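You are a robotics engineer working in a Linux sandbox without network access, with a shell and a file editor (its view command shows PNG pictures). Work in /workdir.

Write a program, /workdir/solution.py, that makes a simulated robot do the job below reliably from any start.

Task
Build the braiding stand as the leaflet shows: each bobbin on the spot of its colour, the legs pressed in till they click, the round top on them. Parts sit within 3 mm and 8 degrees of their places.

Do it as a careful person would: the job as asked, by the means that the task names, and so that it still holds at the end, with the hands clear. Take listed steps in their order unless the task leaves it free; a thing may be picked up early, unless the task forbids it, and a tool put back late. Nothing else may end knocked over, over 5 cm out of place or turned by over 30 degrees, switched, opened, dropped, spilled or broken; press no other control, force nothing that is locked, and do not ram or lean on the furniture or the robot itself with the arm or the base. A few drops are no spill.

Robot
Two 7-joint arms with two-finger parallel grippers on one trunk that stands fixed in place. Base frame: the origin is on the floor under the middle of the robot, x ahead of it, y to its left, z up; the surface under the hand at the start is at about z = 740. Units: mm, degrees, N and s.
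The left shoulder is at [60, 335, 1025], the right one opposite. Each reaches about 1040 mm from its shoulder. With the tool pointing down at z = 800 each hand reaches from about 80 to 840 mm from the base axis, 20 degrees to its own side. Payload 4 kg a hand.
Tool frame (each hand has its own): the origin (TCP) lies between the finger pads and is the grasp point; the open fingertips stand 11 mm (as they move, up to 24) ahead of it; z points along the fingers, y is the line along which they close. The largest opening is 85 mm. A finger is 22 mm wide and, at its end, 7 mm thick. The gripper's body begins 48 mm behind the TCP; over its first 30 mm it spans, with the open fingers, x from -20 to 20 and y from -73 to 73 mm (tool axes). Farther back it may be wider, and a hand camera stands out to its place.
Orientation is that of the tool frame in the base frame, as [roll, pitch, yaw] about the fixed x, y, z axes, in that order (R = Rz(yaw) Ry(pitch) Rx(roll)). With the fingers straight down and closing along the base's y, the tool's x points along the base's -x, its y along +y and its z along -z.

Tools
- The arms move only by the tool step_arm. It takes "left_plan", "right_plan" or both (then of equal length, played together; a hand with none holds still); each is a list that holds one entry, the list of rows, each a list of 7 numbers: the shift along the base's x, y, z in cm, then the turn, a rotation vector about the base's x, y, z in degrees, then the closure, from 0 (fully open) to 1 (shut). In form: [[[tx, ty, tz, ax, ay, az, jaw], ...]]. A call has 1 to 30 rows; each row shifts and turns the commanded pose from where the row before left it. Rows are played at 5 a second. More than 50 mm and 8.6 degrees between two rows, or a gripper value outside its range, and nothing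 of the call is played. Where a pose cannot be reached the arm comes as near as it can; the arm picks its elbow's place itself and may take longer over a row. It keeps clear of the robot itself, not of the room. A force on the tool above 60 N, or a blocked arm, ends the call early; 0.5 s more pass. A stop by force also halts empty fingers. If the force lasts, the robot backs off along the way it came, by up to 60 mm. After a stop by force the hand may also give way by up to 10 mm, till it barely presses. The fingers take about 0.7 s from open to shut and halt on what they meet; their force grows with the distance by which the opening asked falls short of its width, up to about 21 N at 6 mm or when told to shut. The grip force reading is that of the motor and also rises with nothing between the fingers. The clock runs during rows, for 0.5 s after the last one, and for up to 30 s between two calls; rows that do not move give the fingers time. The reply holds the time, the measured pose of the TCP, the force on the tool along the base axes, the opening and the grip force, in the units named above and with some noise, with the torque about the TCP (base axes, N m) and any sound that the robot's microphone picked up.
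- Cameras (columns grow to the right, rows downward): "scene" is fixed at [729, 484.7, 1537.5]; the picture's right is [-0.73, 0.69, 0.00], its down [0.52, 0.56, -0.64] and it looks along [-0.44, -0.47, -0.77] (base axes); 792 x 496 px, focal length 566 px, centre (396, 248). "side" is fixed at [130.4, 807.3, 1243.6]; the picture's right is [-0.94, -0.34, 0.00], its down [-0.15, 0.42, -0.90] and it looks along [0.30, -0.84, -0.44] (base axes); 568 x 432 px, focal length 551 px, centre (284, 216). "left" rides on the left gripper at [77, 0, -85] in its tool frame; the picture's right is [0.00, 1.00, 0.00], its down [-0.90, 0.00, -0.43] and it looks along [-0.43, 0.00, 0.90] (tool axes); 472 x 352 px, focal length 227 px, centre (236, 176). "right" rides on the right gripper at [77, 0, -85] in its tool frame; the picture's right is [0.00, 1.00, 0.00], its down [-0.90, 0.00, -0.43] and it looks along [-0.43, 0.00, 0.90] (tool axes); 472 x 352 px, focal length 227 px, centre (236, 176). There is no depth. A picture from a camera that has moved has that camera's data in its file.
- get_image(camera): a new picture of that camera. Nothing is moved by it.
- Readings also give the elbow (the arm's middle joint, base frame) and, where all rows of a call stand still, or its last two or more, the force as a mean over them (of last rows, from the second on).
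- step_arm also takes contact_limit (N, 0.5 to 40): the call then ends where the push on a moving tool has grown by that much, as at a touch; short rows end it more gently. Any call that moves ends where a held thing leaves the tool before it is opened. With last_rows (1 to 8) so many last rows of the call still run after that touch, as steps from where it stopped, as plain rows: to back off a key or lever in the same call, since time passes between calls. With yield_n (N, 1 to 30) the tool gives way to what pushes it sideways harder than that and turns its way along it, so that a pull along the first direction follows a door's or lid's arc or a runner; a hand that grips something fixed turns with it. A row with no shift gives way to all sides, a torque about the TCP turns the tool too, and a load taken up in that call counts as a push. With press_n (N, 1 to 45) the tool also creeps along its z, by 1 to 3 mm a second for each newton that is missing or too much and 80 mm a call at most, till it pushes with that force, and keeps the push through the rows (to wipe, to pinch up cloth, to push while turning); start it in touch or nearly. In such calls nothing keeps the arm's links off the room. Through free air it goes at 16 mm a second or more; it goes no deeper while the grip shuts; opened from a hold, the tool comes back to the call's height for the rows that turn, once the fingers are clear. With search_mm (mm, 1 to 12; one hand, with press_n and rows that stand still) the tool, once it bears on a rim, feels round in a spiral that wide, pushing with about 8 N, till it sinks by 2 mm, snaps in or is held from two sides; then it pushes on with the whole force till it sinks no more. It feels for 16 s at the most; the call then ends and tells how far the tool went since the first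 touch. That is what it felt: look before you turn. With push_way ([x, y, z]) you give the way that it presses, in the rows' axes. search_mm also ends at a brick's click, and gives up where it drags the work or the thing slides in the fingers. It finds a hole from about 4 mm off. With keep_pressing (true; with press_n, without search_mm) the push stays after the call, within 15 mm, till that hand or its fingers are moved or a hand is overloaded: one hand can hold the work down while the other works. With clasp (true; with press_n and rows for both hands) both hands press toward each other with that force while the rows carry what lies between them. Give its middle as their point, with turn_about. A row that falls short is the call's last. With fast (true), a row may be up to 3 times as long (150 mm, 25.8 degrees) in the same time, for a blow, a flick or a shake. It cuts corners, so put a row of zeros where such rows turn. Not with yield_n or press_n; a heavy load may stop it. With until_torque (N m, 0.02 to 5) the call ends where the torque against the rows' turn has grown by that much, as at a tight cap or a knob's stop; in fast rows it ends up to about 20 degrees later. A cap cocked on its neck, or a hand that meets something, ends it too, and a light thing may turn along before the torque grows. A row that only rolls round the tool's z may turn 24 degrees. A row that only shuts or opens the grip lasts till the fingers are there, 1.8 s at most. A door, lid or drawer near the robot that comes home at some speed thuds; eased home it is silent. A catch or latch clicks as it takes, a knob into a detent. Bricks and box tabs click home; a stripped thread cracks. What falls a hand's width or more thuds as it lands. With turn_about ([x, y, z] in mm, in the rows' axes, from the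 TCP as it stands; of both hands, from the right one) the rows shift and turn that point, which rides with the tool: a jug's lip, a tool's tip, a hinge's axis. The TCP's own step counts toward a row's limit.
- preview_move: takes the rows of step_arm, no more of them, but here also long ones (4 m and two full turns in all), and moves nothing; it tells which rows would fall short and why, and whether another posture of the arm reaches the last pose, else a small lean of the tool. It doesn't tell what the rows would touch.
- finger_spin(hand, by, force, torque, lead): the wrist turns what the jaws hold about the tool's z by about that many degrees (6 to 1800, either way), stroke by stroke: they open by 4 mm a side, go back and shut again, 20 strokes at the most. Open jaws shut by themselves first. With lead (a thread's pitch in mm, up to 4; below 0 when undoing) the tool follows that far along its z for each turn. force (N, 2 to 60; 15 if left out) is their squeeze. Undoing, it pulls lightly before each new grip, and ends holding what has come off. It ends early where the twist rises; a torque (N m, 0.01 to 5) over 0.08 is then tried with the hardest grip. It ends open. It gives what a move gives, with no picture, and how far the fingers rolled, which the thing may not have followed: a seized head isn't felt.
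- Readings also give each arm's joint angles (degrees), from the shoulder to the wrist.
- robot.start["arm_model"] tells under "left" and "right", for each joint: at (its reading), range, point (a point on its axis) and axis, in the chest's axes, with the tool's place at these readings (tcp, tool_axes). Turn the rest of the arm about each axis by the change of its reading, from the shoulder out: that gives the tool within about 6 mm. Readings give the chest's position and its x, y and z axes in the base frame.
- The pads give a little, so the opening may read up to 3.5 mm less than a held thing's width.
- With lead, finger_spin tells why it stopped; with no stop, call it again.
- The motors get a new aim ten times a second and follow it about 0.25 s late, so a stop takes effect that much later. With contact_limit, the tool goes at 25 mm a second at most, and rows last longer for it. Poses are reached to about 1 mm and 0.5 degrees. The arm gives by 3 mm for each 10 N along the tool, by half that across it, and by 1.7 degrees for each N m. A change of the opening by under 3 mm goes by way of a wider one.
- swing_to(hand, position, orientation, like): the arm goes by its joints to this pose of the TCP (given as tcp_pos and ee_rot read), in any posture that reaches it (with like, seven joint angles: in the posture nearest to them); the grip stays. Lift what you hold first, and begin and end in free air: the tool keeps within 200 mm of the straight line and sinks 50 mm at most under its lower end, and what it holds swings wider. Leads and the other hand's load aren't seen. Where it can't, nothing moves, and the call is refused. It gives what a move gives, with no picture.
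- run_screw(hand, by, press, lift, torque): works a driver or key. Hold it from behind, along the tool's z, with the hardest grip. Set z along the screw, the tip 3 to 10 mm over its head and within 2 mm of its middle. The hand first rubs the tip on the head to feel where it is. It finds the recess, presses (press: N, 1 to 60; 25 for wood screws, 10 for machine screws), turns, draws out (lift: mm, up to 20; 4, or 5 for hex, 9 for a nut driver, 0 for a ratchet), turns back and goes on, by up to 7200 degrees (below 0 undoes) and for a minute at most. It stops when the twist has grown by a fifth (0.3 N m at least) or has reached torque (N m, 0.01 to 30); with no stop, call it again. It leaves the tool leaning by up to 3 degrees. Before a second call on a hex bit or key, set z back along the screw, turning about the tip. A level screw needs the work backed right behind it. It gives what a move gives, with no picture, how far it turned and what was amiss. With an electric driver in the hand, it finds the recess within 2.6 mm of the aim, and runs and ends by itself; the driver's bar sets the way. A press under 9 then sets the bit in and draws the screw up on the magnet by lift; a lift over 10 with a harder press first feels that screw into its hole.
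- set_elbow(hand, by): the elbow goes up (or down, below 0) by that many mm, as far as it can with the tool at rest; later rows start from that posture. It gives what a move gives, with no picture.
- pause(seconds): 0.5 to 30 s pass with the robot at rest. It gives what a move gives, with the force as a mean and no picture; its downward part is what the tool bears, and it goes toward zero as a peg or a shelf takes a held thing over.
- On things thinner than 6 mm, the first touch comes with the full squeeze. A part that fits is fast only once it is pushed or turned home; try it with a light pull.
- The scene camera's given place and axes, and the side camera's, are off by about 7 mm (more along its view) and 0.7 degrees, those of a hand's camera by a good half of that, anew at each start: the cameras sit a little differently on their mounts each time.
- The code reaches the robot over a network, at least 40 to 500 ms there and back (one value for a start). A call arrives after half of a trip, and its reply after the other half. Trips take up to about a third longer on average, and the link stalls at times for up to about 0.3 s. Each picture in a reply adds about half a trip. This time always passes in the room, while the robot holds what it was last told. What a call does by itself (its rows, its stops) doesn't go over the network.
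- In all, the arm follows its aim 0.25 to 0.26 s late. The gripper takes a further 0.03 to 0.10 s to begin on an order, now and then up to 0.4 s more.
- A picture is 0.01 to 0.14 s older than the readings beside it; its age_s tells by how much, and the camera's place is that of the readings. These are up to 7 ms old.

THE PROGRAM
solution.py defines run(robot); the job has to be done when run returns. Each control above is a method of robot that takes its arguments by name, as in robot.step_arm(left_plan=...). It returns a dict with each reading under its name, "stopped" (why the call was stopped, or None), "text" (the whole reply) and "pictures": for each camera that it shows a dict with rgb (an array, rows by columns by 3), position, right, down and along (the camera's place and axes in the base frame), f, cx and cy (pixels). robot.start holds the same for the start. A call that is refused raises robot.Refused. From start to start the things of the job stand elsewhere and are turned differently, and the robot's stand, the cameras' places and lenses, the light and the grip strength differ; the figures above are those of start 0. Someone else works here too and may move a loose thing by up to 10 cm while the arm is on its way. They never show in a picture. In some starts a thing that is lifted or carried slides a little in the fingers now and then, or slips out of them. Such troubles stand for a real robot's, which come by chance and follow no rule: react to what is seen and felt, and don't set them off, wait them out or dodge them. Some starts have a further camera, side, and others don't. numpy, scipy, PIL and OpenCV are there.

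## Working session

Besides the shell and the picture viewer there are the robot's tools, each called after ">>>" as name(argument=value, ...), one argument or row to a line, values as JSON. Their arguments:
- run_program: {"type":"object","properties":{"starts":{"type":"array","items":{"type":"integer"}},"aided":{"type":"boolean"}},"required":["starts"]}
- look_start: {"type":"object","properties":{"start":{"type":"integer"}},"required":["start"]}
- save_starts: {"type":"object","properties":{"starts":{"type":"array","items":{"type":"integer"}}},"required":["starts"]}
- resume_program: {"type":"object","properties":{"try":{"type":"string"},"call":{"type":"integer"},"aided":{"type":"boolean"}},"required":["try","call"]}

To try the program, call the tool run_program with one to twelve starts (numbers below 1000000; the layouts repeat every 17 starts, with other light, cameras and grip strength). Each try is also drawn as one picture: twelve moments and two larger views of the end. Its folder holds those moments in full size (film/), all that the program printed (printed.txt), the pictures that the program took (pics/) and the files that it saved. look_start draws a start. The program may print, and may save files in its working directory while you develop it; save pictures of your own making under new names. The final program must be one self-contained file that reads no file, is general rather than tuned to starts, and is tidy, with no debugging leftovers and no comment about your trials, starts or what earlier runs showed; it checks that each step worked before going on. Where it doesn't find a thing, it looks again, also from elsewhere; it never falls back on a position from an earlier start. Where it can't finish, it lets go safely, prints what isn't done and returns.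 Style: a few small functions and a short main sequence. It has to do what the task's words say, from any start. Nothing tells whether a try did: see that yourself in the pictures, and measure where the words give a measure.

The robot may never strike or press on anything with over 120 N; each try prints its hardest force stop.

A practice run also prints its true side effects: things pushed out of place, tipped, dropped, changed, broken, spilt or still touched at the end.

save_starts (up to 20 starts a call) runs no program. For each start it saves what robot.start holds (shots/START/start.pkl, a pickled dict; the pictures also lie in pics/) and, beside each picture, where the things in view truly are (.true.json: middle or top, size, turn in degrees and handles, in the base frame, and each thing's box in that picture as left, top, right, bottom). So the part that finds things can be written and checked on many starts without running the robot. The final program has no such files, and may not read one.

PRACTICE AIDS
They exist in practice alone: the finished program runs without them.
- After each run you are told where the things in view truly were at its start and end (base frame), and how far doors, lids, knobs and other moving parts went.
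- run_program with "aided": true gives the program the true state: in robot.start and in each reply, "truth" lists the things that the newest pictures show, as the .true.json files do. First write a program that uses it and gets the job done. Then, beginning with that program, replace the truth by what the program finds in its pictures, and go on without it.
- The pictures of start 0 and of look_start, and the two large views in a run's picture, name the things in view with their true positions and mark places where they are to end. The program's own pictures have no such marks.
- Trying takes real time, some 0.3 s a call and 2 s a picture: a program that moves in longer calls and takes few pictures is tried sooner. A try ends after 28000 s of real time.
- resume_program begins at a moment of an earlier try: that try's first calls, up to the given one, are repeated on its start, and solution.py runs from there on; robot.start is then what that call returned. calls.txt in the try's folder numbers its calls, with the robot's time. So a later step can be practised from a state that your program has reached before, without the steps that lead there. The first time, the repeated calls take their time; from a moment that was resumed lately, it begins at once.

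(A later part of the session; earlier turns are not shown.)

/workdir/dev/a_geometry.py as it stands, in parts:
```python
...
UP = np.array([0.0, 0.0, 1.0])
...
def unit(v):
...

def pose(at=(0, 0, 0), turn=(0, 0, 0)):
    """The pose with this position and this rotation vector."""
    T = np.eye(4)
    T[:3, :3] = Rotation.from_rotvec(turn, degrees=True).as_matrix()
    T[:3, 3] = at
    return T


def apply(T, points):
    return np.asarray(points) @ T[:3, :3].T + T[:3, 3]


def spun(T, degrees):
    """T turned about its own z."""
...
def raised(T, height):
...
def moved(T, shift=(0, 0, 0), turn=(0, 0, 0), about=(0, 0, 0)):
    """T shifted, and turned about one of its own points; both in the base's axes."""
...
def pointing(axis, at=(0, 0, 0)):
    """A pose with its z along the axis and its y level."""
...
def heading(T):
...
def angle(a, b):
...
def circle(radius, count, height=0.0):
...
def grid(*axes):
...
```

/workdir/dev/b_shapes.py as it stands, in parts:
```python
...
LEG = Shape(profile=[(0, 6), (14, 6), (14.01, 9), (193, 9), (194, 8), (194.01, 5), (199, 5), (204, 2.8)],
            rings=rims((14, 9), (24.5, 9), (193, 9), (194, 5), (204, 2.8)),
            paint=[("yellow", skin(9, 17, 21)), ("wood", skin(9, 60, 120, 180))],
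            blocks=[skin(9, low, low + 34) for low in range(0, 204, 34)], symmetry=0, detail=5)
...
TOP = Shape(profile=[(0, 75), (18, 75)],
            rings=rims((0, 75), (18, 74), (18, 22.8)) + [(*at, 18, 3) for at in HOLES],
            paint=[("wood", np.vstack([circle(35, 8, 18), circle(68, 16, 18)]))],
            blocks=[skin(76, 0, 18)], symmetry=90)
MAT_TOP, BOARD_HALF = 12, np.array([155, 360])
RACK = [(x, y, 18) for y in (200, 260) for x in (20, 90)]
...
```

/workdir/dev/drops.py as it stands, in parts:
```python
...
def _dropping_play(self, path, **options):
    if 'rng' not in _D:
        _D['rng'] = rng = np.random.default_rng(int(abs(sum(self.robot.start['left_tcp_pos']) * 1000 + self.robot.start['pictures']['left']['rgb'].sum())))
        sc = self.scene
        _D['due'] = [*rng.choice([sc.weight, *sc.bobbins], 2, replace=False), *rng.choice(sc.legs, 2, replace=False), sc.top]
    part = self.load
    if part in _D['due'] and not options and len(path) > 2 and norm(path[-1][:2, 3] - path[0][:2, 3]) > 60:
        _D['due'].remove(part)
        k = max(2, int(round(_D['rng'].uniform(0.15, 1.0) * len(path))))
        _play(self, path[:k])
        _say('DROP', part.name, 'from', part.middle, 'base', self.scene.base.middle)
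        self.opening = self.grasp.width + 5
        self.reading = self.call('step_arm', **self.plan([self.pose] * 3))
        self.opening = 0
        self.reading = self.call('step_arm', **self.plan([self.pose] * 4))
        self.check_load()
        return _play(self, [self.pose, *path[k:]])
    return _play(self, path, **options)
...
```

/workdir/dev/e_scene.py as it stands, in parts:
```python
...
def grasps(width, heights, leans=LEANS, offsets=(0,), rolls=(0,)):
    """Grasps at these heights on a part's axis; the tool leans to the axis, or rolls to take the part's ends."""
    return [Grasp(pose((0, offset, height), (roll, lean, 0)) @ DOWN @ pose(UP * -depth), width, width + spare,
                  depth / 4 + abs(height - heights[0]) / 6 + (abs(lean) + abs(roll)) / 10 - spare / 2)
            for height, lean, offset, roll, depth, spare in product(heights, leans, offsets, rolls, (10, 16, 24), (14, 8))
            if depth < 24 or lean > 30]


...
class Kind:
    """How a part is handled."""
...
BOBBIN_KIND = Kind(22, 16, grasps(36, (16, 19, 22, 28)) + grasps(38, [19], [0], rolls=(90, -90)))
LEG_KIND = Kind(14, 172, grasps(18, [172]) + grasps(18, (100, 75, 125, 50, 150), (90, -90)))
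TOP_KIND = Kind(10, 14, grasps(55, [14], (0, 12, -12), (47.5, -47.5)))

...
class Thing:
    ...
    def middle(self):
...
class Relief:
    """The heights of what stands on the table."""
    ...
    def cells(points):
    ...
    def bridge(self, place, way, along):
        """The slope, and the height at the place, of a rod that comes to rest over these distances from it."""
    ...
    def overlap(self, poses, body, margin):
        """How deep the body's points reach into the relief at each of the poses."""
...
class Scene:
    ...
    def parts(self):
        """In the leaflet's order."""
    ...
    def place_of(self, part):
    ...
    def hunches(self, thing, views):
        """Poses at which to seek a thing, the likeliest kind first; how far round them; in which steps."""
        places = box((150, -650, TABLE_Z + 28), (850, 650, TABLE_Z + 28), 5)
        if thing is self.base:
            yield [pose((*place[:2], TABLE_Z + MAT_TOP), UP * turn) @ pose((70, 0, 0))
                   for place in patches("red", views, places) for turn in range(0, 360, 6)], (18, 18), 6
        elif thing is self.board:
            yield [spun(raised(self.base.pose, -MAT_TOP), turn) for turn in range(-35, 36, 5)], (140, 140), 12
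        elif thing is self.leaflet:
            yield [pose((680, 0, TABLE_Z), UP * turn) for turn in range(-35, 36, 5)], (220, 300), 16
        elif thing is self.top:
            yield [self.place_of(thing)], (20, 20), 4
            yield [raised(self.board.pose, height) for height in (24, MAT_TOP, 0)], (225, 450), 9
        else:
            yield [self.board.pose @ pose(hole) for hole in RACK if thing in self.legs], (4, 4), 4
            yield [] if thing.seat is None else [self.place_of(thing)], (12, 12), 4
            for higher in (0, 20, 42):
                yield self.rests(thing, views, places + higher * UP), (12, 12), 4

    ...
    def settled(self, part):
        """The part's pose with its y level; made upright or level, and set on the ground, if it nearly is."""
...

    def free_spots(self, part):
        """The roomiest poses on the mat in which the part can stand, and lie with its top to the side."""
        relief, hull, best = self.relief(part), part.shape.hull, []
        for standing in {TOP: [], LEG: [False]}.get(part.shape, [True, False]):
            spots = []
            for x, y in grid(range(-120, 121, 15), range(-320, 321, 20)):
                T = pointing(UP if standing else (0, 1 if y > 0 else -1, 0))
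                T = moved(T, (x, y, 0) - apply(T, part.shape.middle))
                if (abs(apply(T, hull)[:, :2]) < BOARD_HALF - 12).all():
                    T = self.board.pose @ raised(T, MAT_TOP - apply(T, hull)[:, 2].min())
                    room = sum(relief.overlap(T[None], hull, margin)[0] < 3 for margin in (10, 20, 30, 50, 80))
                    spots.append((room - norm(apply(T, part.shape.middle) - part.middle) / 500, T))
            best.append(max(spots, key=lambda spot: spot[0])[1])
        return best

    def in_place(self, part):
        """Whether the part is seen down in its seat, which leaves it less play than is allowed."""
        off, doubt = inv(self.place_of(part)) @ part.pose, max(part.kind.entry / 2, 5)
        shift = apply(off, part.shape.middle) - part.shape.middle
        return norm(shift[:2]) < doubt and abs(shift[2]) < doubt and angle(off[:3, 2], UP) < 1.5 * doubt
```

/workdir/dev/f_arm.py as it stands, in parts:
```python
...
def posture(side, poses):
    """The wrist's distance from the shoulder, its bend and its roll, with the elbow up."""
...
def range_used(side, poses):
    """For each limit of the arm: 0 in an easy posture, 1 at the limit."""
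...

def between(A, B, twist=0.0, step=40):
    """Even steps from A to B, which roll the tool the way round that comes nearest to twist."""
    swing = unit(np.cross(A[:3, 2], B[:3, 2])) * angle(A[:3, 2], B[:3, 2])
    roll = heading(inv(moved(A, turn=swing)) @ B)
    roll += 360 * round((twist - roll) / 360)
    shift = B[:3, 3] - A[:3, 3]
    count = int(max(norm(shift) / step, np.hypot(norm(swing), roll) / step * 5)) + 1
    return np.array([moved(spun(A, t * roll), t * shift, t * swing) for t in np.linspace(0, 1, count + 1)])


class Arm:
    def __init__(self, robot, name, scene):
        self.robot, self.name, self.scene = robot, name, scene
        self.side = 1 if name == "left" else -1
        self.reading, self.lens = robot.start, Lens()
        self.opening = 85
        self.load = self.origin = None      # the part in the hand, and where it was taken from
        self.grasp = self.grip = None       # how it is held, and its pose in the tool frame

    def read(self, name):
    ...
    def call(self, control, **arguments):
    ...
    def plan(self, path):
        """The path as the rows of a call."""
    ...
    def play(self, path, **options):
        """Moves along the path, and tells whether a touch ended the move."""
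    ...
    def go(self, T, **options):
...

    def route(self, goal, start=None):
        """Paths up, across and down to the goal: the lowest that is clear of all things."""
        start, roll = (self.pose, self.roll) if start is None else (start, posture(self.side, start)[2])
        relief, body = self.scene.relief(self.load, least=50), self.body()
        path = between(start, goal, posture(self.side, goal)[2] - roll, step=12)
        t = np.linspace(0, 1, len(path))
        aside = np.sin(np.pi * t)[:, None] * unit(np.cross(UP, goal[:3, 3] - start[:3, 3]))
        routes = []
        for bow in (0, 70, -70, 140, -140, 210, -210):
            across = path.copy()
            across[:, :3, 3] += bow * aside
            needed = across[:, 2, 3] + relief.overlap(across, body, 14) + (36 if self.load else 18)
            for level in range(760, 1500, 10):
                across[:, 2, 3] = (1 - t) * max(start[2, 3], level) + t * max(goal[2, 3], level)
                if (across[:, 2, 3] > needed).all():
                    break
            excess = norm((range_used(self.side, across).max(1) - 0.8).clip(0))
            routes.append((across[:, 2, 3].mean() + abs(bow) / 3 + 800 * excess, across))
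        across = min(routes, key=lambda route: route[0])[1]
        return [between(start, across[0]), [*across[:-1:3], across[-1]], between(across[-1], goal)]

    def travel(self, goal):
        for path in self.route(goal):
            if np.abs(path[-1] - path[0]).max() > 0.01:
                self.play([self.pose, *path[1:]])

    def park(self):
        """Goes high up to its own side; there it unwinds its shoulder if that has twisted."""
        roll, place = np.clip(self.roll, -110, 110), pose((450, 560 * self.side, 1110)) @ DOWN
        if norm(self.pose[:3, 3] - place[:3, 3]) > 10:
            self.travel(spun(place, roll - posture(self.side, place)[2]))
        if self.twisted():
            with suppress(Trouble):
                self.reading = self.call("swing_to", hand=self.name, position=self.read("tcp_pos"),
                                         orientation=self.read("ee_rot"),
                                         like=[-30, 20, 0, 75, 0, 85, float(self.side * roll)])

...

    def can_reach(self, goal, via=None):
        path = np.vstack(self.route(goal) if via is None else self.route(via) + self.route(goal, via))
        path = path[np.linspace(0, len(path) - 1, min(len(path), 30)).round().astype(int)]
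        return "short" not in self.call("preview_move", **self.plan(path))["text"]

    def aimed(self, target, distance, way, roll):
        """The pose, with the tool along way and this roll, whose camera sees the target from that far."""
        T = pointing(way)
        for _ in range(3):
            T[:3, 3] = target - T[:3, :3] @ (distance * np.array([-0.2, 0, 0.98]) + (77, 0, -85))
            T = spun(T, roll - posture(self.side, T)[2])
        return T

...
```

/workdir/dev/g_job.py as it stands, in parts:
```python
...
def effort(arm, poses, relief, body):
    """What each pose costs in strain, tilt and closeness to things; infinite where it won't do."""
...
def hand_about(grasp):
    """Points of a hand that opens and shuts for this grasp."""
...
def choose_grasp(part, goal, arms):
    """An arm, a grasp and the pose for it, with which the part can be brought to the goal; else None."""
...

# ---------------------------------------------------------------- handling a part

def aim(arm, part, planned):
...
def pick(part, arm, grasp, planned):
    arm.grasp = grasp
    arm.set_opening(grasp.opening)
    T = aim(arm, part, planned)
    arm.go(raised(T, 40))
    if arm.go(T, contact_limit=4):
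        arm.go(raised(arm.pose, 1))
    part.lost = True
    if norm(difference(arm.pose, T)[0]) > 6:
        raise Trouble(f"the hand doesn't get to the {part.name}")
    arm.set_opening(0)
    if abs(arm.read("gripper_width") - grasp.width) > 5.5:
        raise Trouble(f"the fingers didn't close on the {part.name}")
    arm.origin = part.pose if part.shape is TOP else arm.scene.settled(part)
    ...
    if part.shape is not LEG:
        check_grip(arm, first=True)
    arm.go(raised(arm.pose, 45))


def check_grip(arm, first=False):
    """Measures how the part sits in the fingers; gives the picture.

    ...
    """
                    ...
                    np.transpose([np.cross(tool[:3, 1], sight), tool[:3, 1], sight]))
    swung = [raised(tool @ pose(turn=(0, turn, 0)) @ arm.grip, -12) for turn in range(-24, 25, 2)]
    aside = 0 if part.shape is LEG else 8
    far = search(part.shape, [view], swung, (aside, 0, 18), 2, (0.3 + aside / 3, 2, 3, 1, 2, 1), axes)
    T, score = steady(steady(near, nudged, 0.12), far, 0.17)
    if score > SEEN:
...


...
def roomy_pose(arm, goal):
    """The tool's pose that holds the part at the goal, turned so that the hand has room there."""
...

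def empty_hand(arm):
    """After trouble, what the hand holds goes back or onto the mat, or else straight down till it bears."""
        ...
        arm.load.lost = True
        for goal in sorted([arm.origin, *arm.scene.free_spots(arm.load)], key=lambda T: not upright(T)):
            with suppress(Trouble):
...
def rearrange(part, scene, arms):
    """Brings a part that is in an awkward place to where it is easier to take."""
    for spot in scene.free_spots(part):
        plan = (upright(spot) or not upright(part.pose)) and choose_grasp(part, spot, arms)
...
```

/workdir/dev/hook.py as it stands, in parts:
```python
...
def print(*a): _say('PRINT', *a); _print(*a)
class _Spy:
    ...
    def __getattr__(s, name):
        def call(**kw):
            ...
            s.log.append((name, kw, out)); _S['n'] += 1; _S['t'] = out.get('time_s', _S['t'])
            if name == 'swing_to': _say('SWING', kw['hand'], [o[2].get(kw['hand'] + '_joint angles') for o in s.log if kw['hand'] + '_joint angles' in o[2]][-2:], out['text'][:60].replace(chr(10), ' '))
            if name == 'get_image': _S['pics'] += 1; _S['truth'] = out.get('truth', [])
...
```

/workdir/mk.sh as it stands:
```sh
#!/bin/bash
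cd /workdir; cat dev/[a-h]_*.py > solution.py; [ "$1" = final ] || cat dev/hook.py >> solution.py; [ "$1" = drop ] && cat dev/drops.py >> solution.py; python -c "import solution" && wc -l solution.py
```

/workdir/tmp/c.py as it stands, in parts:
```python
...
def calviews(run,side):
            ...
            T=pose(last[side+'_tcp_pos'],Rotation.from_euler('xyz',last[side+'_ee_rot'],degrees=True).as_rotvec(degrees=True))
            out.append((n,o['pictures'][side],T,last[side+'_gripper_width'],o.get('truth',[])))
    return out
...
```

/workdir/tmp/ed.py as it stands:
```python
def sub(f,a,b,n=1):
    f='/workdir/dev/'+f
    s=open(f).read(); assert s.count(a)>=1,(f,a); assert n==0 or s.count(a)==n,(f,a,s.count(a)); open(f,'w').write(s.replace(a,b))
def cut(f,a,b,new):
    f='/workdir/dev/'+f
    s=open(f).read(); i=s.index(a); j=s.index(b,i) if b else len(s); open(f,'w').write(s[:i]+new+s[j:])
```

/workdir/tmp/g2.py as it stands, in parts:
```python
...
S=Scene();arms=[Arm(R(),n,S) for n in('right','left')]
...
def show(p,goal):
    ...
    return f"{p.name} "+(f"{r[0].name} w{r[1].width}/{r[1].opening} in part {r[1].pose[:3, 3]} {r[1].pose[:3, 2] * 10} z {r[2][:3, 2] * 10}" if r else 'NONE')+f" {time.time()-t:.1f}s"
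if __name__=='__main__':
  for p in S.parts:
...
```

View /workdir/tmp/a.png

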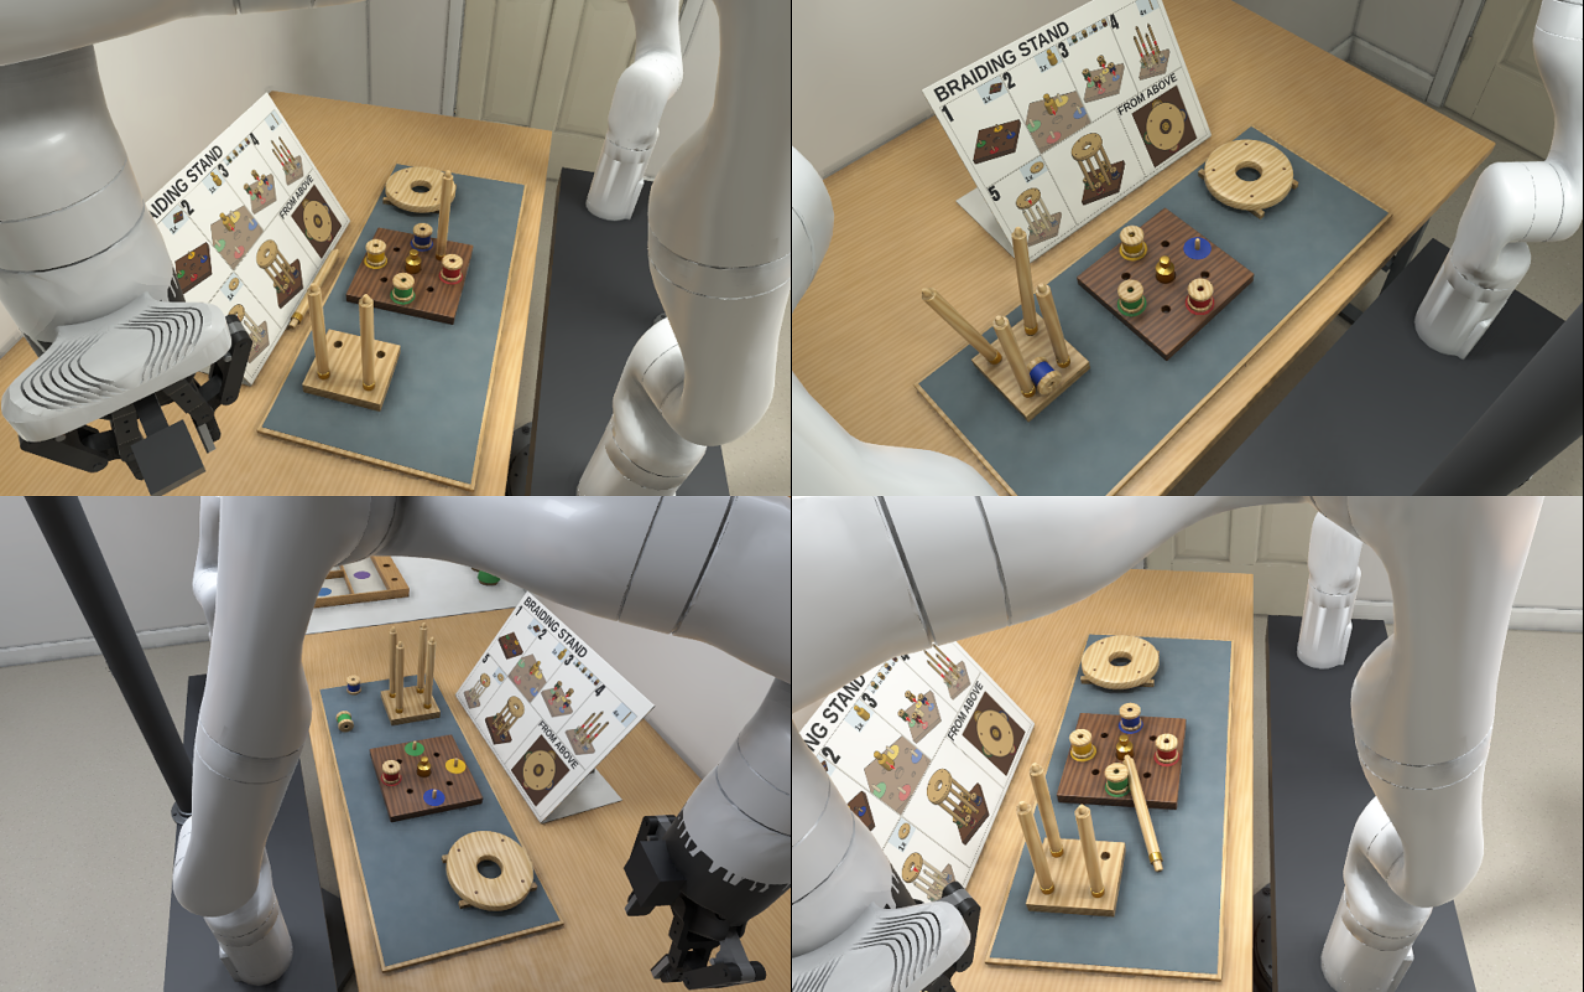

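```bash
cd /workdir && grep -A22 "DROP leg" runs/016_start49/trace.txt | cut -c1-220; python dev/calls.py 016_start49 312 326 | cut -c1-200; echo; grep -A400 "DROP green" runs/016_start41/trace.txt | grep -v "fall short" | head -26 | cut -c1-220
```

```text
[290 483s p77] DROP leg 1 from [404.8 171.1 948.7] base [411.2   6.8 773.1]
[291 484s p77]    > heard: thud {} [[0.7, 0.7, 0.2]]
[292 486s p77] PRINT Trying again: the leg 1 slipped out of the fingers.
[306 510s p81] find leg 1 0.60 at [377.3 113.9 776.4] tilt 79.1/79 err [ 1.3 -2.1 -1.6] (9s)
[306 510s p81] choose_grasp ===== leg 1 NONE 
[309 524s p81] choose_grasp ===== leg 1 right w18/32 in part [ 24.   0. 100.] [-10.   0.  -0.] at [375.9 120.3 799.6] z [ 0.4 -1.9 -9.8] posture [600.9  64.3 141.1] 
[314 533s p83] confirm leg 1 True 0.88 (0.88/0.88) at [377.9 116.8 778.7] tilt 78.9/79 err [1.9 0.8 0.7] 
[317 539s p83]    > stopped in row 3 (right hand): the held thing left the tool {} [[0.0, 0.1, 1.2]]
[317 539s p83] PRINT Trying again: stopped in row 3 (right hand): the held thing left the tool; the commanded pose is now the measured one.
[329 562s p87] find leg 1 0.73 at [374.  115.  777.5] tilt 79.0/79 err [ 1.  -1.  -0.5] (7s)
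[329 562s p87] choose_grasp ===== leg 1 NONE 
[331 578s p87] SWING left [[8.7, 28.6, 68.9, 72.7, -26.7, 95.8, -85.5], [-29.6, 19.4, 1.8, 71.1, -0.8, 89.8, -109.0]] time_s: 578.4 left_tcp_pos: [450.5, 559.6, 1109.6] left_ee_r
[333 578s p87] choose_grasp ===== leg 1 right w18/32 in part [ 24.   0. 100.] [-10.   0.  -0.] at [372.8 121.4 800.7] z [ 0.4 -1.9 -9.8] posture [602.   64.9 142.8] 
[338 587s p89] confirm leg 1 True 0.80 (0.80/0.80) at [374.7 117.4 778.7] tilt 78.6/79 err [1.7 1.4 0.7] 
[341 593s p89] PRINT Trying again: the fingers didn't close on the leg 1.
[353 616s p93] find leg 1 0.70 at [378.3 115.8 777.8] tilt 79.3/79 err [ 0.3 -1.2 -0.2] (8s)
[353 616s p93] choose_grasp ===== leg 1 NONE 
[356 630s p93] choose_grasp ===== leg 1 right w18/32 in part [ 24.   0. 100.] [-10.   0.  -0.] at [377.3 122.1 801. ] z [ 0.3 -1.8 -9.8] posture [604.6  65.2 143.4] 
[361 639s p95] confirm leg 1 True 0.84 (0.84/0.84) at [379.1 118.  778.7] tilt 78.8/79 err [1.1 1.  0.7] 
[364 645s p95] PRINT Trying again: the fingers didn't close on the leg 1.
[376 668s p99] find leg 1 0.69 at [382.6 117.4 776.8] tilt 79.3/79 err [ 0.6 -1.6 -0.2] (8s)
[376 668s p99] choose_grasp ===== leg 1 NONE 
[379 682s p99] choose_grasp ===== leg 1 right w18/32 in part [ 24.   0. 100.] [-10.   0.  -0.] at [382.  123.8 800. ] z [ 0.2 -1.9 -9.8] posture [610.6  66.3 146.2] 
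312 image []
313 r 4 d [ 69.1  13.7 -16.2] [-0.1  0.2  0.1] jaw 0.62 {} -> [377.2, 120.1, 854.6] F [-0.2, -0.6, -0.5] w 32.4 0.1 t 533.1  []
314 image []
315 r 2 d [ -0.7   3.2 -12.7] [-0.3 -0.3 -0.4] jaw 0.62 {} -> [376.2, 122.8, 842.2] F [-0.1, -0.3, -0.4] w 32.4 0.0 t 534.7  []
316 r 3 d [  0.3   0.5 -40.3] [ 0.2 -0.2 -0.4] jaw 0.62 {'contact_limit': 4} -> [376.6, 123.8, 801.8] F [0.1, -0.9, -0.1] w 32.4 0.1 t 537.1  []
317 r 4 d [0. 0. 0.] [0. 0. 0.] jaw 1.0 {} -> [377.5, 127.0, 809.2] F [0.0, 0.1, 1.2] w 0.1 28.1 t 538.6 stopped in row 3 (right hand): the held thing left the tool; the comma []
318 r 4 d [0. 0. 0.] [0. 0. 0.] jaw 0.62 {} -> [377.4, 127.0, 809.3] F [-0.3, 0.1, -0.5] w 32.2 0.1 t 540.4  []
319 r 3 d [ 0.  0. 65.] [ 0. -0.  0.] jaw 0.62 {} -> [377.6, 125.5, 874.7] F [0.4, -0.1, -0.1] w 32.2 0.1 t 541.6  []
320 r 22 d [  72.4 -685.5  235.3] [ 12.1  -2.8 -61.4] jaw 0.62 {} -> [450.1, -558.8, 1109.3] F [0.0, -0.4, -0.4] w 32.2 0.1 t 546.7  []
321 l 12 d [ -89.  -343.4 -110.2] [-24.5  -3.4   9.1] jaw 0.62 {} -> [361.2, 218.9, 1001.0] F [0.3, 0.0, 0.0] w 32.1 0.1 t 549.8  []
322 l 2 d [ -0.8   0.2 -12.7] [0.  0.1 0.1] jaw 0.62 {} -> [360.3, 219.5, 988.7] F [-0.3, 0.1, 0.2] w 32.1 0.0 t 550.8  []
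323 image []
324 l 24 d [ -84.7 -102.     0.3] [  60.4  -48.2 -140.6] jaw 0.62 {} -> [276.2, 117.2, 987.4] F [0.0, -0.3, 0.6] w 32.1 0.1 t 556.6  []
325 image []
326 l 5 d [94.8 26.5 21.2] [-4.5 21.7 -5.8] jaw 0.62 {} -> [371.5, 144.1, 1008.9] F [-0.1, -0.4, -0.5] w 32.1 0.0 t 559.0  []

[166 306s p50] DROP green bobbin from [388.3 -24.7 869.9] base [410.9 -43.2 773. ]
[168 308s p50] PRINT Trying again: the green bobbin slipped out of the fingers.
[180 333s p54] find green bobbin 0.64 at [344.3  12.5 790.9] tilt 89.6/90 err [0.3 1.5 0.9] 
[180 333s p54] choose_grasp ===== green bobbin NONE 
[180 333s p54] choose_grasp ===== green bobbin NONE 
[182 333s p54] choose_grasp ===== green bobbin right w38/52 in part [ -0. -10.  19.] [ 0. 10. -0.] at [346.   14.4 799.8] z [-1.7 -1.9 -9.7] posture [536.9  61.4   1.9] 
[187 348s p56] confirm green bobbin True 0.76 (0.76/0.76) at [343.9  12.2 789.8] tilt 90.3/90 err [-0.1  1.2 -0.2] 
[191 354s p57] check_grip 0.70/0.72 0.70/0.73 w 38.1 grip [ 1.2 -0.1 10.9] TRUE [ 0.4  0.  11.3] axis [ 0.6 57.3] at [344.4  12.7 790.2] tilt 90.0/90 err [0.4 0.7 0.2] off [-80.3  -0.9  18.3] 
[197 365s p57]    > stopped in row 2 (right hand): touch {'contact_limit': 9} [[-0.7, 0.1, 0.6]]
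[199 368s p57] PRINT Trying again: the green bobbin had to be moved first.
[202 368s p57] choose_grasp ===== green bobbin right w36/50 in part [ 8.2  0.  24.7] [-8.2  0.  -5.7] at [278.8 157.1 779. ] z [ 0.1 -5.7 -8.2] posture [704.1 104.6 -18.2] 
[207 377s p59] confirm green bobbin True 0.89 (0.89/0.89) at [278.  153.1 770.4] tilt 90.3/90 err [0.  1.1 0.4] 
[211 383s p60] check_grip 0.56/0.59 0.56/0.59 w 35.4 grip [1.1 0.6 9. ] TRUE [-0.7 -0.2 11.1] axis [46.9 -0.4] at [278.8 154.7 770.7] tilt 90.0/90 err [0.8 2.7 0.7] off [-130.8  109.8   -1.1] 
[216 392s p60]    > stopped in row 21 (right hand): the held thing left the tool {} [[0.2, 0.6, 1.5]]
[216 392s p60] PRINT Trying again: the green bobbin slipped out of the fingers.
[228 416s p64] find green bobbin 0.65 at [572.3   5.6 757.5] tilt 89.7/90 err [ 1.3  0.6 -0.5] 
[228 416s p64] choose_grasp ===== green bobbin NONE 
[228 416s p64] choose_grasp ===== green bobbin NONE 
[231 427s p64] choose_grasp ===== green bobbin right w38/52 in part [ -0. -10.  19.] [ 0. 10. -0.] at [572.3   5.6 767.2] z [  0.   0. -10.] posture [ 617.4   56.1 -147.5] 
[238 442s p66] confirm green bobbin True 0.76 (0.76/0.77) at [571.5   6.6 758. ] tilt 90.2/90 err [ 0.5  1.6 -0. ] 
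[242 448s p67] check_grip 0.70/0.67 0.70/0.71 w 38.0 grip [-0.6  1.3  8.3] TRUE [ 0.  -0.2  7.5] axis [-0.4 57.3] at [571.6   6.5 757.2] tilt 90.0/90 err [ 0.6  1.5 -0.8] off [160.8 -40.3 -15.1] 
[248 458s p67]    > stopped in row 2 (right hand): touch {'contact_limit': 9} [[-0.2, -0.6, 1.0]]
[250 460s p67] PRINT Trying again: the green bobbin had to be moved first.
[250 460s p67] choose_grasp ===== green bobbin NONE 
[250 460s p67] choose_grasp ===== green bobbin NONE 
[252 460s p67] choose_grasp ===== green bobbin right w36/50 in part [ 9.7  0.  18.6] [-9.7  0.  -2.6] at [280.8 154.  780.5] z [ 0.  -2.6 -9.7] posture [612.7  69.7 -19. ] 
```

```bash
cd /workdir && python - <<'E'
exec(open('/workdir/tmp/ed.py').read())
a='a_geometry.py'
cut(a,'def pose(','def apply','''def pose(at=(0, 0, 0), turn=(0, 0, 0)):
    """The pose with this position and this rotation vector; rows of them give a stack of poses."""
    T = np.zeros((*np.broadcast_shapes(np.shape(at), np.shape(turn))[:-1], 4, 4))
    T[..., :3, :3] = Rotation.from_rotvec(turn, degrees=True).as_matrix()
    T[..., :3, 3], T[..., 3, 3] = at, 1
    return T


''')
f='f_arm.py'
cut(f,'def between','class Arm','''def between(A, B, twist=0.0, step=40, detour=0.0):
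    """Even steps from A to B, which roll the tool the way round that comes nearest to twist."""
    swing = unit(np.cross(A[:3, 2], B[:3, 2])) * angle(A[:3, 2], B[:3, 2])
    roll = heading(inv(moved(A, turn=swing)) @ B)
    roll += 360 * round((twist - roll) / 360)
    shift = B[:3, 3] - A[:3, 3]
    t = np.linspace(0, 1, int(max(norm(shift) + detour, 5 * np.hypot(norm(swing), roll)) / step) + 2)[:, None]
    return pose(A[:3, 3] + t * shift, t * swing) @ pose(-A[:3, 3]) @ A @ pose(turn=t * roll * UP)


''')
cut(f,'    def route','    def park','''    def route(self, goal, start=None):
        """Paths up, across and down to the goal that are clear of all things, straight or round a corner."""
        start, roll = (self.pose, self.roll) if start is None else (start, posture(self.side, start)[2])
        relief, body = self.scene.relief(self.load, least=MAT_TOP if self.load else 50), self.body()
        a, b, best = start[:2, 3], goal[:2, 3], (np.inf, None)
        aside = np.vstack([circle(110, 8), circle(220, 8)])[:, :2]
        for corner in [a, *(centre + shift for centre in (a, (a + b) / 2, b) for shift in aside)]:
            marks = np.cumsum([0, norm(corner - a), norm(b - corner)])
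            if marks[2] < best[0]:
                path = between(start, goal, posture(self.side, goal)[2] - roll, 12, marks[2] - norm(b - a))
                along = np.linspace(0, marks[2], len(path))
                path[:, :2, 3] = np.transpose([np.interp(along, marks, c) for c in zip(a, corner, b)])
                needed = path[:, 2, 3] + relief.overlap(path, body, 14) + (30 if self.load else 20)
                needed = np.maximum(needed, path[:, 2, 3] - 2 * bool(self.load) * np.minimum(along, along[::-1]))
                path[:, 2, 3] = (needed - (abs(along - along[:, None]) - 25).clip(0)).max(1)
                cost = self.toil(np.array([start, *path, goal]))
                if cost < best[0]:
                    best = cost, np.split(path, [np.searchsorted(along, marks[1])])
        first, second = best[1]
        pieces = [[start, [*first, *second][0]], [*first[::3], second[0]], [*second[:-1:3], second[-1]], [second[-1], goal]]
        return [piece for piece in pieces if np.abs(piece[-1] - piece[0]).max() > 0.01]

    def toil(self, path):
        """A path's length, and more for nearing the arm's limits, or for carrying high or off the mat."""
        steps = norm(np.diff(path[:, :3, 3], axis=0), axis=1)
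        if self.load:
            at = apply(inv(self.scene.board.pose), (path[1:] @ self.grip)[:, :3, 3])
            steps *= 1 + at[:, 2].clip(0) / 60 + (abs(at[:, :2]) - BOARD_HALF + 45).clip(0).sum(1) / 20
        return steps.sum() * (1 + 4 * norm((range_used(self.side, path).max(1) - 0.8).clip(0)))

    def travel(self, goal):
        for path in self.route(goal):
            self.play([self.pose, *path[1:]])

''')
cut(f,'    def can_reach','    def aimed','''    def can_reach(self, goal, via=None):
        pieces = self.route(goal) if via is None else self.route(via) + self.route(goal, via)
        path = np.vstack([[self.pose], *(piece[1:] for piece in pieces), [goal]])
        path = path[np.linspace(0, len(path) - 1, min(len(path), 31)).round().astype(int)]
        return "short" not in self.call("preview_move", **self.plan(path))["text"]

''')
e='e_scene.py'
sub(e,'if depth < 24 or lean > 30]','if depth < 24 or 30 < lean < 60]')
sub(e,'Kind(14, 172, grasps(18, [172])','Kind(14, 160, grasps(18, (160, 175))')
sub(e,'(100, 75, 125, 50, 150)','(100, 75, 125, 50, 30)')
sub(e,'Kind(10, 14, grasps(55, [14],','Kind(10, 9, grasps(55, (2, 14),')
sub(e,'''            yield [self.board.pose @ pose(hole) for hole in RACK if thing in self.legs], (4, 4), 4
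''','''            tilts = np.vstack([circle(0, 1), circle(6, 8), circle(12, 16)])
            yield [self.board.pose @ pose(hole, tilt) for hole in RACK for tilt in tilts if thing in self.legs], (4, 4), 4
''')
cut(e,'    def free_spots','    def in_place','')
g='g_job.py'
sub(g,'''# ---------------------------------------------------------------- handling a part
''','''def free_spots(part, arms):
    """Poses on the mat in which the part has room and is easy to take: standing, and lying for each arm."""
    scene, shape, found = arms[0].scene, part.shape, []
    relief, centres = scene.relief(part), grid(range(-120, 121, 20), range(-320, 321, 20), [MAT_TOP])
    for lean, takers in {TOP: [], LEG: [(55, arms[:1]), (55, arms[1:])]}.get(shape, [(0, arms), (45, arms[:1]), (45, arms[1:])]):
        ways = [spun(pointing(way), 180) for way in (circle(1, 8) if lean else [UP])]
        spots = np.vstack([pose(centres - apply(T, shape.middle) * (1, 1, 0) - apply(T, shape.hull)[:, 2].min() * UP) @ T
                           for T in ways])
        ends = spots[:, :2, 3], spots[:, :2, 3] + 2 * shape.middle[2] * spots[:, :2, 2]
        spots = scene.board.pose @ spots[(np.abs(ends) < BOARD_HALF - 30).all((0, 2))]
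        spots = spots[relief.overlap(spots, shape.hull, 16) < 3]
        grasp = grasps(part.kind.grasps[0].width, [part.kind.held], [lean])[2]
        costs = np.min([effort(arm, spots @ grasp.pose, relief, hand_about(grasp)) for arm in takers], 0)
        costs += sum(relief.overlap(spots, shape.hull, margin) > 3 for margin in (30, 50, 80)) / 2
        distances = norm(spots[:, :3, 3] - part.pose[:3, 3], axis=1)
        costs += np.where(distances > 30, distances / 400, np.inf)
        if np.isfinite(costs).any():
            found.append((lean + costs.min(), spots[costs.argmin()]))
    return [spot for _, spot in sorted(found, key=lambda pair: pair[0])]


# ---------------------------------------------------------------- handling a part
''')
sub(g,'''def empty_hand(arm):''','''def empty_hand(arm, arms):''')
sub(g,'arm.scene.free_spots(arm.load)','free_spots(arm.load, arms)')
sub(g,'scene.free_spots(part)','free_spots(part, arms)')
sub(g,'                empty_hand(arm)','                empty_hand(arm, arms)')
sub(g,'''        check_grip(arm, first=True)
    arm.go(raised(arm.pose, 45))''','''        check_grip(arm, first=True)
    arm.go(raised(arm.pose, 30))''')
sub(g,"@ arm.grip, -12) for","@ arm.grip, -18) for")
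sub(g,"(aside, 0, 18)","(aside, 0, 24)")
E
sed -i 's/len(path) > 2 and norm(path\[-1\]\[:2, 3\] - path\[0\]\[:2, 3\]) > 60:/len(path) > 2 and norm(path[-1][:2, 3] - path[0][:2, 3]) > 60:/' dev/drops.py; ./mk.sh drop
cat > tmp/g3.py <<'E'
exec(open('/workdir/tmp/g2.py').read().split("if __name__")[0])
def say(pieces):
    return ' | '.join(f"{len(p)}:{np.array(p)[-1][:3,3].round()} zmax {np.array(p)[:,2,3].max():.0f}" for p in pieces)
im=np.zeros((1000,700,3),np.uint8); im[:]=np.clip((S.relief().heights[0]-730)*3,0,255)[...,None]
S.bobbins[3].pose=pose(apply(S.board.pose,(107,320,12)))
for p in S.parts:
    r=choose_grasp(p,S.place_of(p),arms); arm,g,T=r
    def put(T): arm.reading={**arm.reading,arm.name+'_tcp_pos':T[:3,3],arm.name+'_ee_rot':Rotation.from_matrix(T[:3,:3]).as_euler('xyz',degrees=True),arm.name+'_gripper_width':g.width,arm.name+'_joint angles':[0]*6+[arm.side*float(posture(arm.side,T)[2])]}
    t=time.time();print(p.name,arm.name,g.pose[:3,3],'\n  to',say(arm.route(raised(T,70))),round(time.time()-t,2))
    put(raised(T,30)); arm.load,arm.grasp,arm.grip=p,g,inv(T)@S.settled(p)
    end=roomy_pose(arm,S.place_of(p)); t=time.time(); R_=arm.route(raised(end,p.kind.entry+40)); print('  carry',T[:3,3].round(),say(R_),round(time.time()-t,2))
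    t=time.time(); print('  spots',[(apply(s,p.shape.middle).round().tolist(),s[:3,2].round(1).tolist()) for s in free_spots(p,arms)],round(time.time()-t,1))
    cv2.polylines(im,[Relief.cells((np.vstack(R_)@arm.grip@pose(p.shape.middle))[:,:3,3]).astype(np.int32)],False,(0,0,255))
    put(raised(end,65)); arm.load=None; p.done=True; p.pose=S.place_of(p)
cv2.imwrite('/workdir/tmp/a.png',cv2.resize(im[280:780,220:550],None,fx=1.6,fy=1.6))
E
python tmp/g3.py
```

```text
1358 solution.py
counterweight left [-0.  0. 34.] 
  to 16:[ 289. -217.  868.] zmax 1123 | 2:[ 289. -217.  856.] zmax 868 0.19
  carry [ 289. -217.  786.] 10:[460.  55. 846.] zmax 846 0.15
  spots [([320.0, -206.0, 774.0], [-0.0, -0.0, 1.0])] 0.7
red bobbin left [ 2.59  0.   28.66] 
  to 13:[ 328. -325.  839.] zmax 863 | 2:[ 328. -325.  838.] zmax 839 0.01
  carry [ 328. -325.  768.] 2:[ 328. -325.  810.] zmax 810 | 9:[391. -50. 831.] zmax 831 | 4:[391.  57. 863.] zmax 863 0.13
  spots [([320.0, -246.0, 769.0], [-0.0, -0.0, 1.0]), ([320.0, -246.0, 768.0], [-0.0, 1.0, 0.0]), ([340.0, -266.0, 768.0], [-1.0, -0.0, -0.0])] 0.6
green bobbin right [ 7.07  0.   26.07] 
  to 39:[ 431. -349.  877.] zmax 1073 | 2:[ 431. -349.  834.] zmax 877 0.2
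  carry [ 431. -349.  764.] 2:[ 431. -349.  808.] zmax 808 | 9:[ 551. -109.  846.] zmax 846 | 9:[453. 129. 860.] zmax 873 0.13
  spots [([320.0, -226.0, 769.0], [-0.0, -0.0, 1.0]), ([320.0, -246.0, 768.0], [-0.0, 1.0, 0.0]), ([360.0, -266.0, 769.0], [-1.0, -0.0, -0.0])] 0.5
yellow bobbin left [-0.  0. 26.] 
  to 6:[320. -37. 851.] zmax 866 | 2:[320. -37. 848.] zmax 851 0.01
  carry [320. -37. 778.] 2:[320. -37. 828.] zmax 828 | 5:[456. -18. 850.] zmax 850 | 4:[530.  55. 860.] zmax 864 0.1
  spots [([319.0, -126.0, 770.0], [-0.0, -0.0, 1.0]), ([319.0, -146.0, 769.0], [-0.0, 1.0, 0.0]), ([339.0, -126.0, 769.0], [-0.7, -0.7, -0.0])] 0.5
blue bobbin left [-2.59  0.   28.66] 
  to 22:[612. 297. 904.] zmax 906 | 10:[543. 378. 891.] zmax 904 | 2:[543. 378. 850.] zmax 891 0.09
  carry [543. 378. 780.] 2:[543. 378. 844.] zmax 844 | 8:[324. 375. 884.] zmax 942 | 13:[462. -14. 866.] zmax 938 | 2:[462. -14. 863.] zmax 866 0.13
  spots [([316.0, 254.0, 770.0], [-0.0, -0.0, 1.0]), ([335.0, 354.0, 769.0], [-0.0, 1.0, 0.0]), ([336.0, 294.0, 769.0], [-1.0, -0.0, -0.0])] 0.5
leg 1 left [ -0.   0. 170.] 
  to 2:[462. -14. 876.] zmax 876 | 10:[ 460.  256. 1005.] zmax 1005 | 2:[460. 256. 999.] zmax 1005 0.03
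  carry [460. 256. 929.] 2:[460. 256. 971.] zmax 971 | 3:[418. 223. 971.] zmax 971 | 7:[ 418.   13. 1010.] zmax 1010 | 2:[418.  13. 982.] zmax 1010 0.15
  spots [] 0.4
leg 3 left [ -0.   0. 170.] 
  to 2:[ 418.   13. 1005.] zmax 1005 | 9:[ 530.  256. 1005.] zmax 1005 | 2:[530. 256. 998.] zmax 1005 0.02
  carry [530. 256. 928.] 2:[530. 256. 971.] zmax 971 | 8:[ 502.   13. 1010.] zmax 1010 | 2:[502.  13. 982.] zmax 1010 0.12
  spots [] 0.4
leg 2 left [ -0.   0. 170.] 
  to 2:[ 502.   13. 1005.] zmax 1005 | 10:[ 460.  316. 1006.] zmax 1006 | 2:[460. 316. 999.] zmax 1006 0.02
  carry [460. 316. 929.] 2:[460. 316. 971.] zmax 971 | 5:[417. 199. 971.] zmax 971 | 4:[417.  97. 982.] zmax 982 0.09
  spots [] 0.3
leg 4 left [ -0.   0. 170.] 
  to 2:[ 417.   97. 1005.] zmax 1005 | 8:[ 530.  316. 1005.] zmax 1005 | 2:[530. 316. 998.] zmax 1005 0.03
  carry [530. 316. 928.] 2:[530. 316. 971.] zmax 971 | 8:[501.  97. 982.] zmax 982 0.12
  spots [] 0.4
round top left [ -0.  -47.5  12. ] 
  to 2:[ 501.   97. 1005.] zmax 1005 | 9:[ 506. -143.  910.] zmax 1005 | 2:[ 506. -143.  845.] zmax 910 0.05
  carry [ 506. -143.  775.] 2:[ 506. -143.  883.] zmax 883 | 3:[ 459. -116.  938.] zmax 938 | 9:[ 459.  102. 1014.] zmax 1014 0.14
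  spots [] 0.0
```

View /workdir/tmp/a.png

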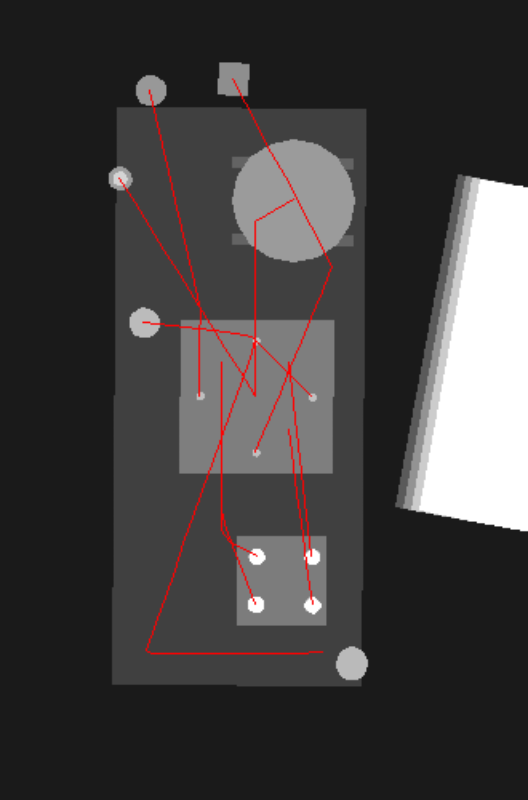

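```bash
cd /workdir && python - <<'E'
exec(open('/workdir/tmp/ed.py').read())
sub('f_arm.py','cost = self.toil(np.array([start, *path, goal]))','cost = self.toil(np.array([start, *path, goal])) * (1.12 if marks[1] else 1)')
sub('g_job.py','[lean])[2]','[lean])[-1]')
E
./mk.sh drop; grep -A30 "DROP leg" runs/016_start34/trace.txt | grep -v "fall short" | cut -c1-200 | head -14
cat > tmp/g4.py <<'E'
exec(open('/workdir/tmp/g2.py').read().split("if __name__")[0])
for p in S.parts[:5]: p.done=True; p.pose=S.place_of(p)
k=int(sys.argv[1])
for p in S.legs[:k]: p.done=True; p.pose=S.place_of(p)
g=S.legs[k]; rng=np.random.default_rng(k); n=0; a0=g.pose[:3,3].copy(); a1=S.place_of(g)[:3,3]
props=S.relief(g,S.top,S.leaflet,*S.legs); allr=S.relief(g)
ax=np.c_[np.zeros((30,2)),np.linspace(0,204,30)]
while n<14:
    foot=a0+rng.uniform(.2,.9)*(a1-a0)+rng.normal(0,15,3); a=rng.uniform(0,6.28); w=np.array([np.cos(a),np.sin(a),0])
    sl,lv=props.bridge(foot,w,np.linspace(0,204,40))
    g.pose=pointing(unit(w+sl*UP),(*foot[:2],lv+9*np.hypot(1,sl)))
    if allr.overlap(g.pose[None],ax,8)[0]>0: continue
    n+=1;r=show(g,S.place_of(g))
    if 'NONE' in r:
        sp=free_spots(g,arms); r=f'staged({len(sp)}): '
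        for s in sp:
            q=show(g,s); r+=q
            if 'NONE' not in q: break
    print(apply(inv(S.board.pose),g.middle).round(),round(np.degrees(a)),sl,r,flush=True)
E
(python tmp/g4.py 2 > tmp/o1.txt 2>&1 &); python tmp/g4.py 0; sleep 20; cat tmp/o1.txt
```

```text
1358 solution.py
[315 619s p84] DROP leg 2 from [472.1 135.7 948.4] base [409.3   5.5 772.9]
[316 620s p84]    > heard: thud {} [[-0.4, -0.4, 0.8]]
[317 622s p84] PRINT Trying again: the leg 2 slipped out of the fingers.
[329 646s p88] find leg 2 0.45 at [578.6  61.  744.5] tilt 86.8/90 err [  7.6 -13.   -4.5] (23s)
[329 646s p88] choose_grasp ===== leg 2 NONE 
[329 646s p88] choose_grasp ===== leg 2 NONE 
[329 646s p88] PRINT Trying again: no hand can bring the leg 2 to its place.
[337 688s p92] find leg 2 0.51 at [572.4  73.8 748.8] tilt 89.3/90 err [ 1.4 -0.2 -0.2] (20s)
[337 688s p92] choose_grasp ===== leg 2 NONE 
[337 688s p92] choose_grasp ===== leg 2 NONE 
[337 688s p92] PRINT Trying again: no hand can bring the leg 2 to its place.
[345 727s p96] find leg 2 0.64 at [ 219.2 -185.9  744.1] tilt 89.8/0 err [-148.8 -148.9 -115.9] (8s)
[345 727s p96] choose_grasp ===== leg 2 NONE 
[345 727s p96] choose_grasp ===== leg 2 NONE 
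[ -23. -122.   39.] 263 -0.14 staged(2): leg 1 NONE 0.6sleg 1 NONE 0.5s
[-88. 165.  22.] 152 0.0 leg 1 right w18/32 in part [ 16.97   0.   176.97] [-7.07  0.   -7.07] z [ 6.25 -3.31 -7.07] 1.9s
[-42.  70.  42.] 221 0.0 leg 1 left w18/32 in part [ 13.77   0.   194.66] [-5.74  0.   -8.19] z [ 6.14  5.42 -5.74] 1.7s
[-61.   0.  86.] 234 -0.525 staged(2): leg 1 NONE 0.5sleg 1 NONE 0.4s
[-107.   18.   35.] 189 -0.245 leg 1 right w18/32 in part [ 19.66   0.   173.77] [-8.19  0.   -5.74] z [ 7.43  1.18 -6.59] 2.3s
[-67. 177.  32.] 129 -0.105 staged(2): leg 1 NONE 0.4sleg 1 right w18/26 in part [16.  0. 50.] [-10.   0.  -0.] z [ 0.65 -0.81 -9.95] 0.6s
[-55. 137.  56.] 141 -0.315 staged(2): leg 1 NONE 0.7sleg 1 right w18/26 in part [16.  0. 50.] [-10.   0.  -0.] z [ 2.33 -1.89 -9.54] 0.9s
[ 57. -54.  62.] 300 -0.35 staged(2): leg 1 NONE 0.5sleg 1 NONE 0.5s
[-78. 105.  41.] 121 -0.175 staged(2): leg 1 NONE 0.4sleg 1 NONE 0.4s
[-45. 207.  22.] 107 0.0 leg 1 left w18/32 in part [ 16.97   0.   176.97] [-7.07  0.   -7.07] z [ 2.12 -6.74 -7.07] 2.1s
[ 94. 115.  54.] 38 -0.385 staged(2): leg 1 NONE 0.4sleg 1 NONE 0.4s
[-90.  61.  47.] 180 -0.35 leg 1 right w18/32 in part [ 13.11   0.   169.18] [-8.19  0.   -5.74] z [ 8.12 -0.02 -5.84] 2.0s
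[-64.  84.  56.] 166 -0.35 leg 1 right w18/32 in part [  8.19   0.   165.74] [-8.19  0.   -5.74] z [ 7.86 -2.03 -5.84] 1.6s
[-65.  79.  42.] 149 0.0 leg 1 right w18/32 in part [  5.74   0.   168.19] [-5.74  0.   -8.19] z [ 7.04 -4.19 -5.74] 1.5s
[-69.  32.  42.] 237 0.0 leg 2 left w18/32 in part [  9.18   0.   173.11] [-5.74  0.   -8.19] z [ 4.51  6.84 -5.74] 1.8s
[-97. 174.  22.] 152 0.0 leg 2 right w18/32 in part [ 16.97   0.   176.97] [-7.07  0.   -7.07] z [ 6.25 -3.31 -7.07] 1.9s
[ 44. 204.  41.] 67 0.0 staged(2): leg 2 NONE 0.5sleg 2 left w18/26 in part [-16.   0.  50.] [10.  0. -0.] z [  0.   0. -10.] 0.8s
[-34. 261.  33.] 114 -0.105 leg 2 left w18/32 in part [ 16.97   0.   176.97] [-7.07  0.   -7.07] z [ 3.22 -7.07 -6.29] 2.1s
[ 93. 107.  56.] 38 -0.42 staged(2): leg 2 NONE 0.5sleg 2 NONE 0.5s
[-53. 122.  42.] 232 0.0 leg 2 left w18/32 in part [ 16.97   0.   176.97] [-7.07  0.   -7.07] z [ 4.37  5.56 -7.07] 1.9s
[100. 208.  41.] 14 0.0 staged(2): leg 2 NONE 0.4sleg 2 left w18/32 in part [-16.   0.  30.] [10.  0. -0.] z [  0.   0. -10.] 0.8s
[-104.  180.   22.] 139 0.0 staged(2): leg 2 NONE 0.4sleg 2 right w18/26 in part [16.  0. 50.] [-10.   0.  -0.] z [  0.   0. -10.] 0.8s
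[ 55. 100.  62.] 300 0.21 leg 2 right w18/32 in part [ -8.19   0.   165.74] [ 8.19  0.   -5.74] z [-1.95  3.41 -9.2 ] 1.7s
[-114.  163.   22.] 181 0.0 leg 2 right w18/32 in part [ -5.74   0.   168.19] [ 5.74  0.   -8.19] z [ 8.19  0.19 -5.74] 1.8s
[-114.   59.   34.] 182 -0.21 leg 2 right w18/32 in part [ 13.11   0.   169.18] [-8.19  0.   -5.74] z [ 7.29  0.29 -6.84] 1.6s
[ 71. 121.  32.] 15 -0.105 staged(2): leg 2 NONE 0.4sleg 2 NONE 0.4s
[-95. 252.  31.] 160 -0.105 staged(2): leg 2 NONE 0.4sleg 2 right w18/26 in part [16.  0. 50.] [-10.   0.  -0.] z [ 0.98 -0.35 -9.95] 0.8s
[-24. 300.  32.] 109 -0.14 leg 2 left w18/32 in part [ 11.31   0.   171.31] [-7.07  0.   -7.07] z [ 2.57 -7.56 -6.02] 2.0s
```

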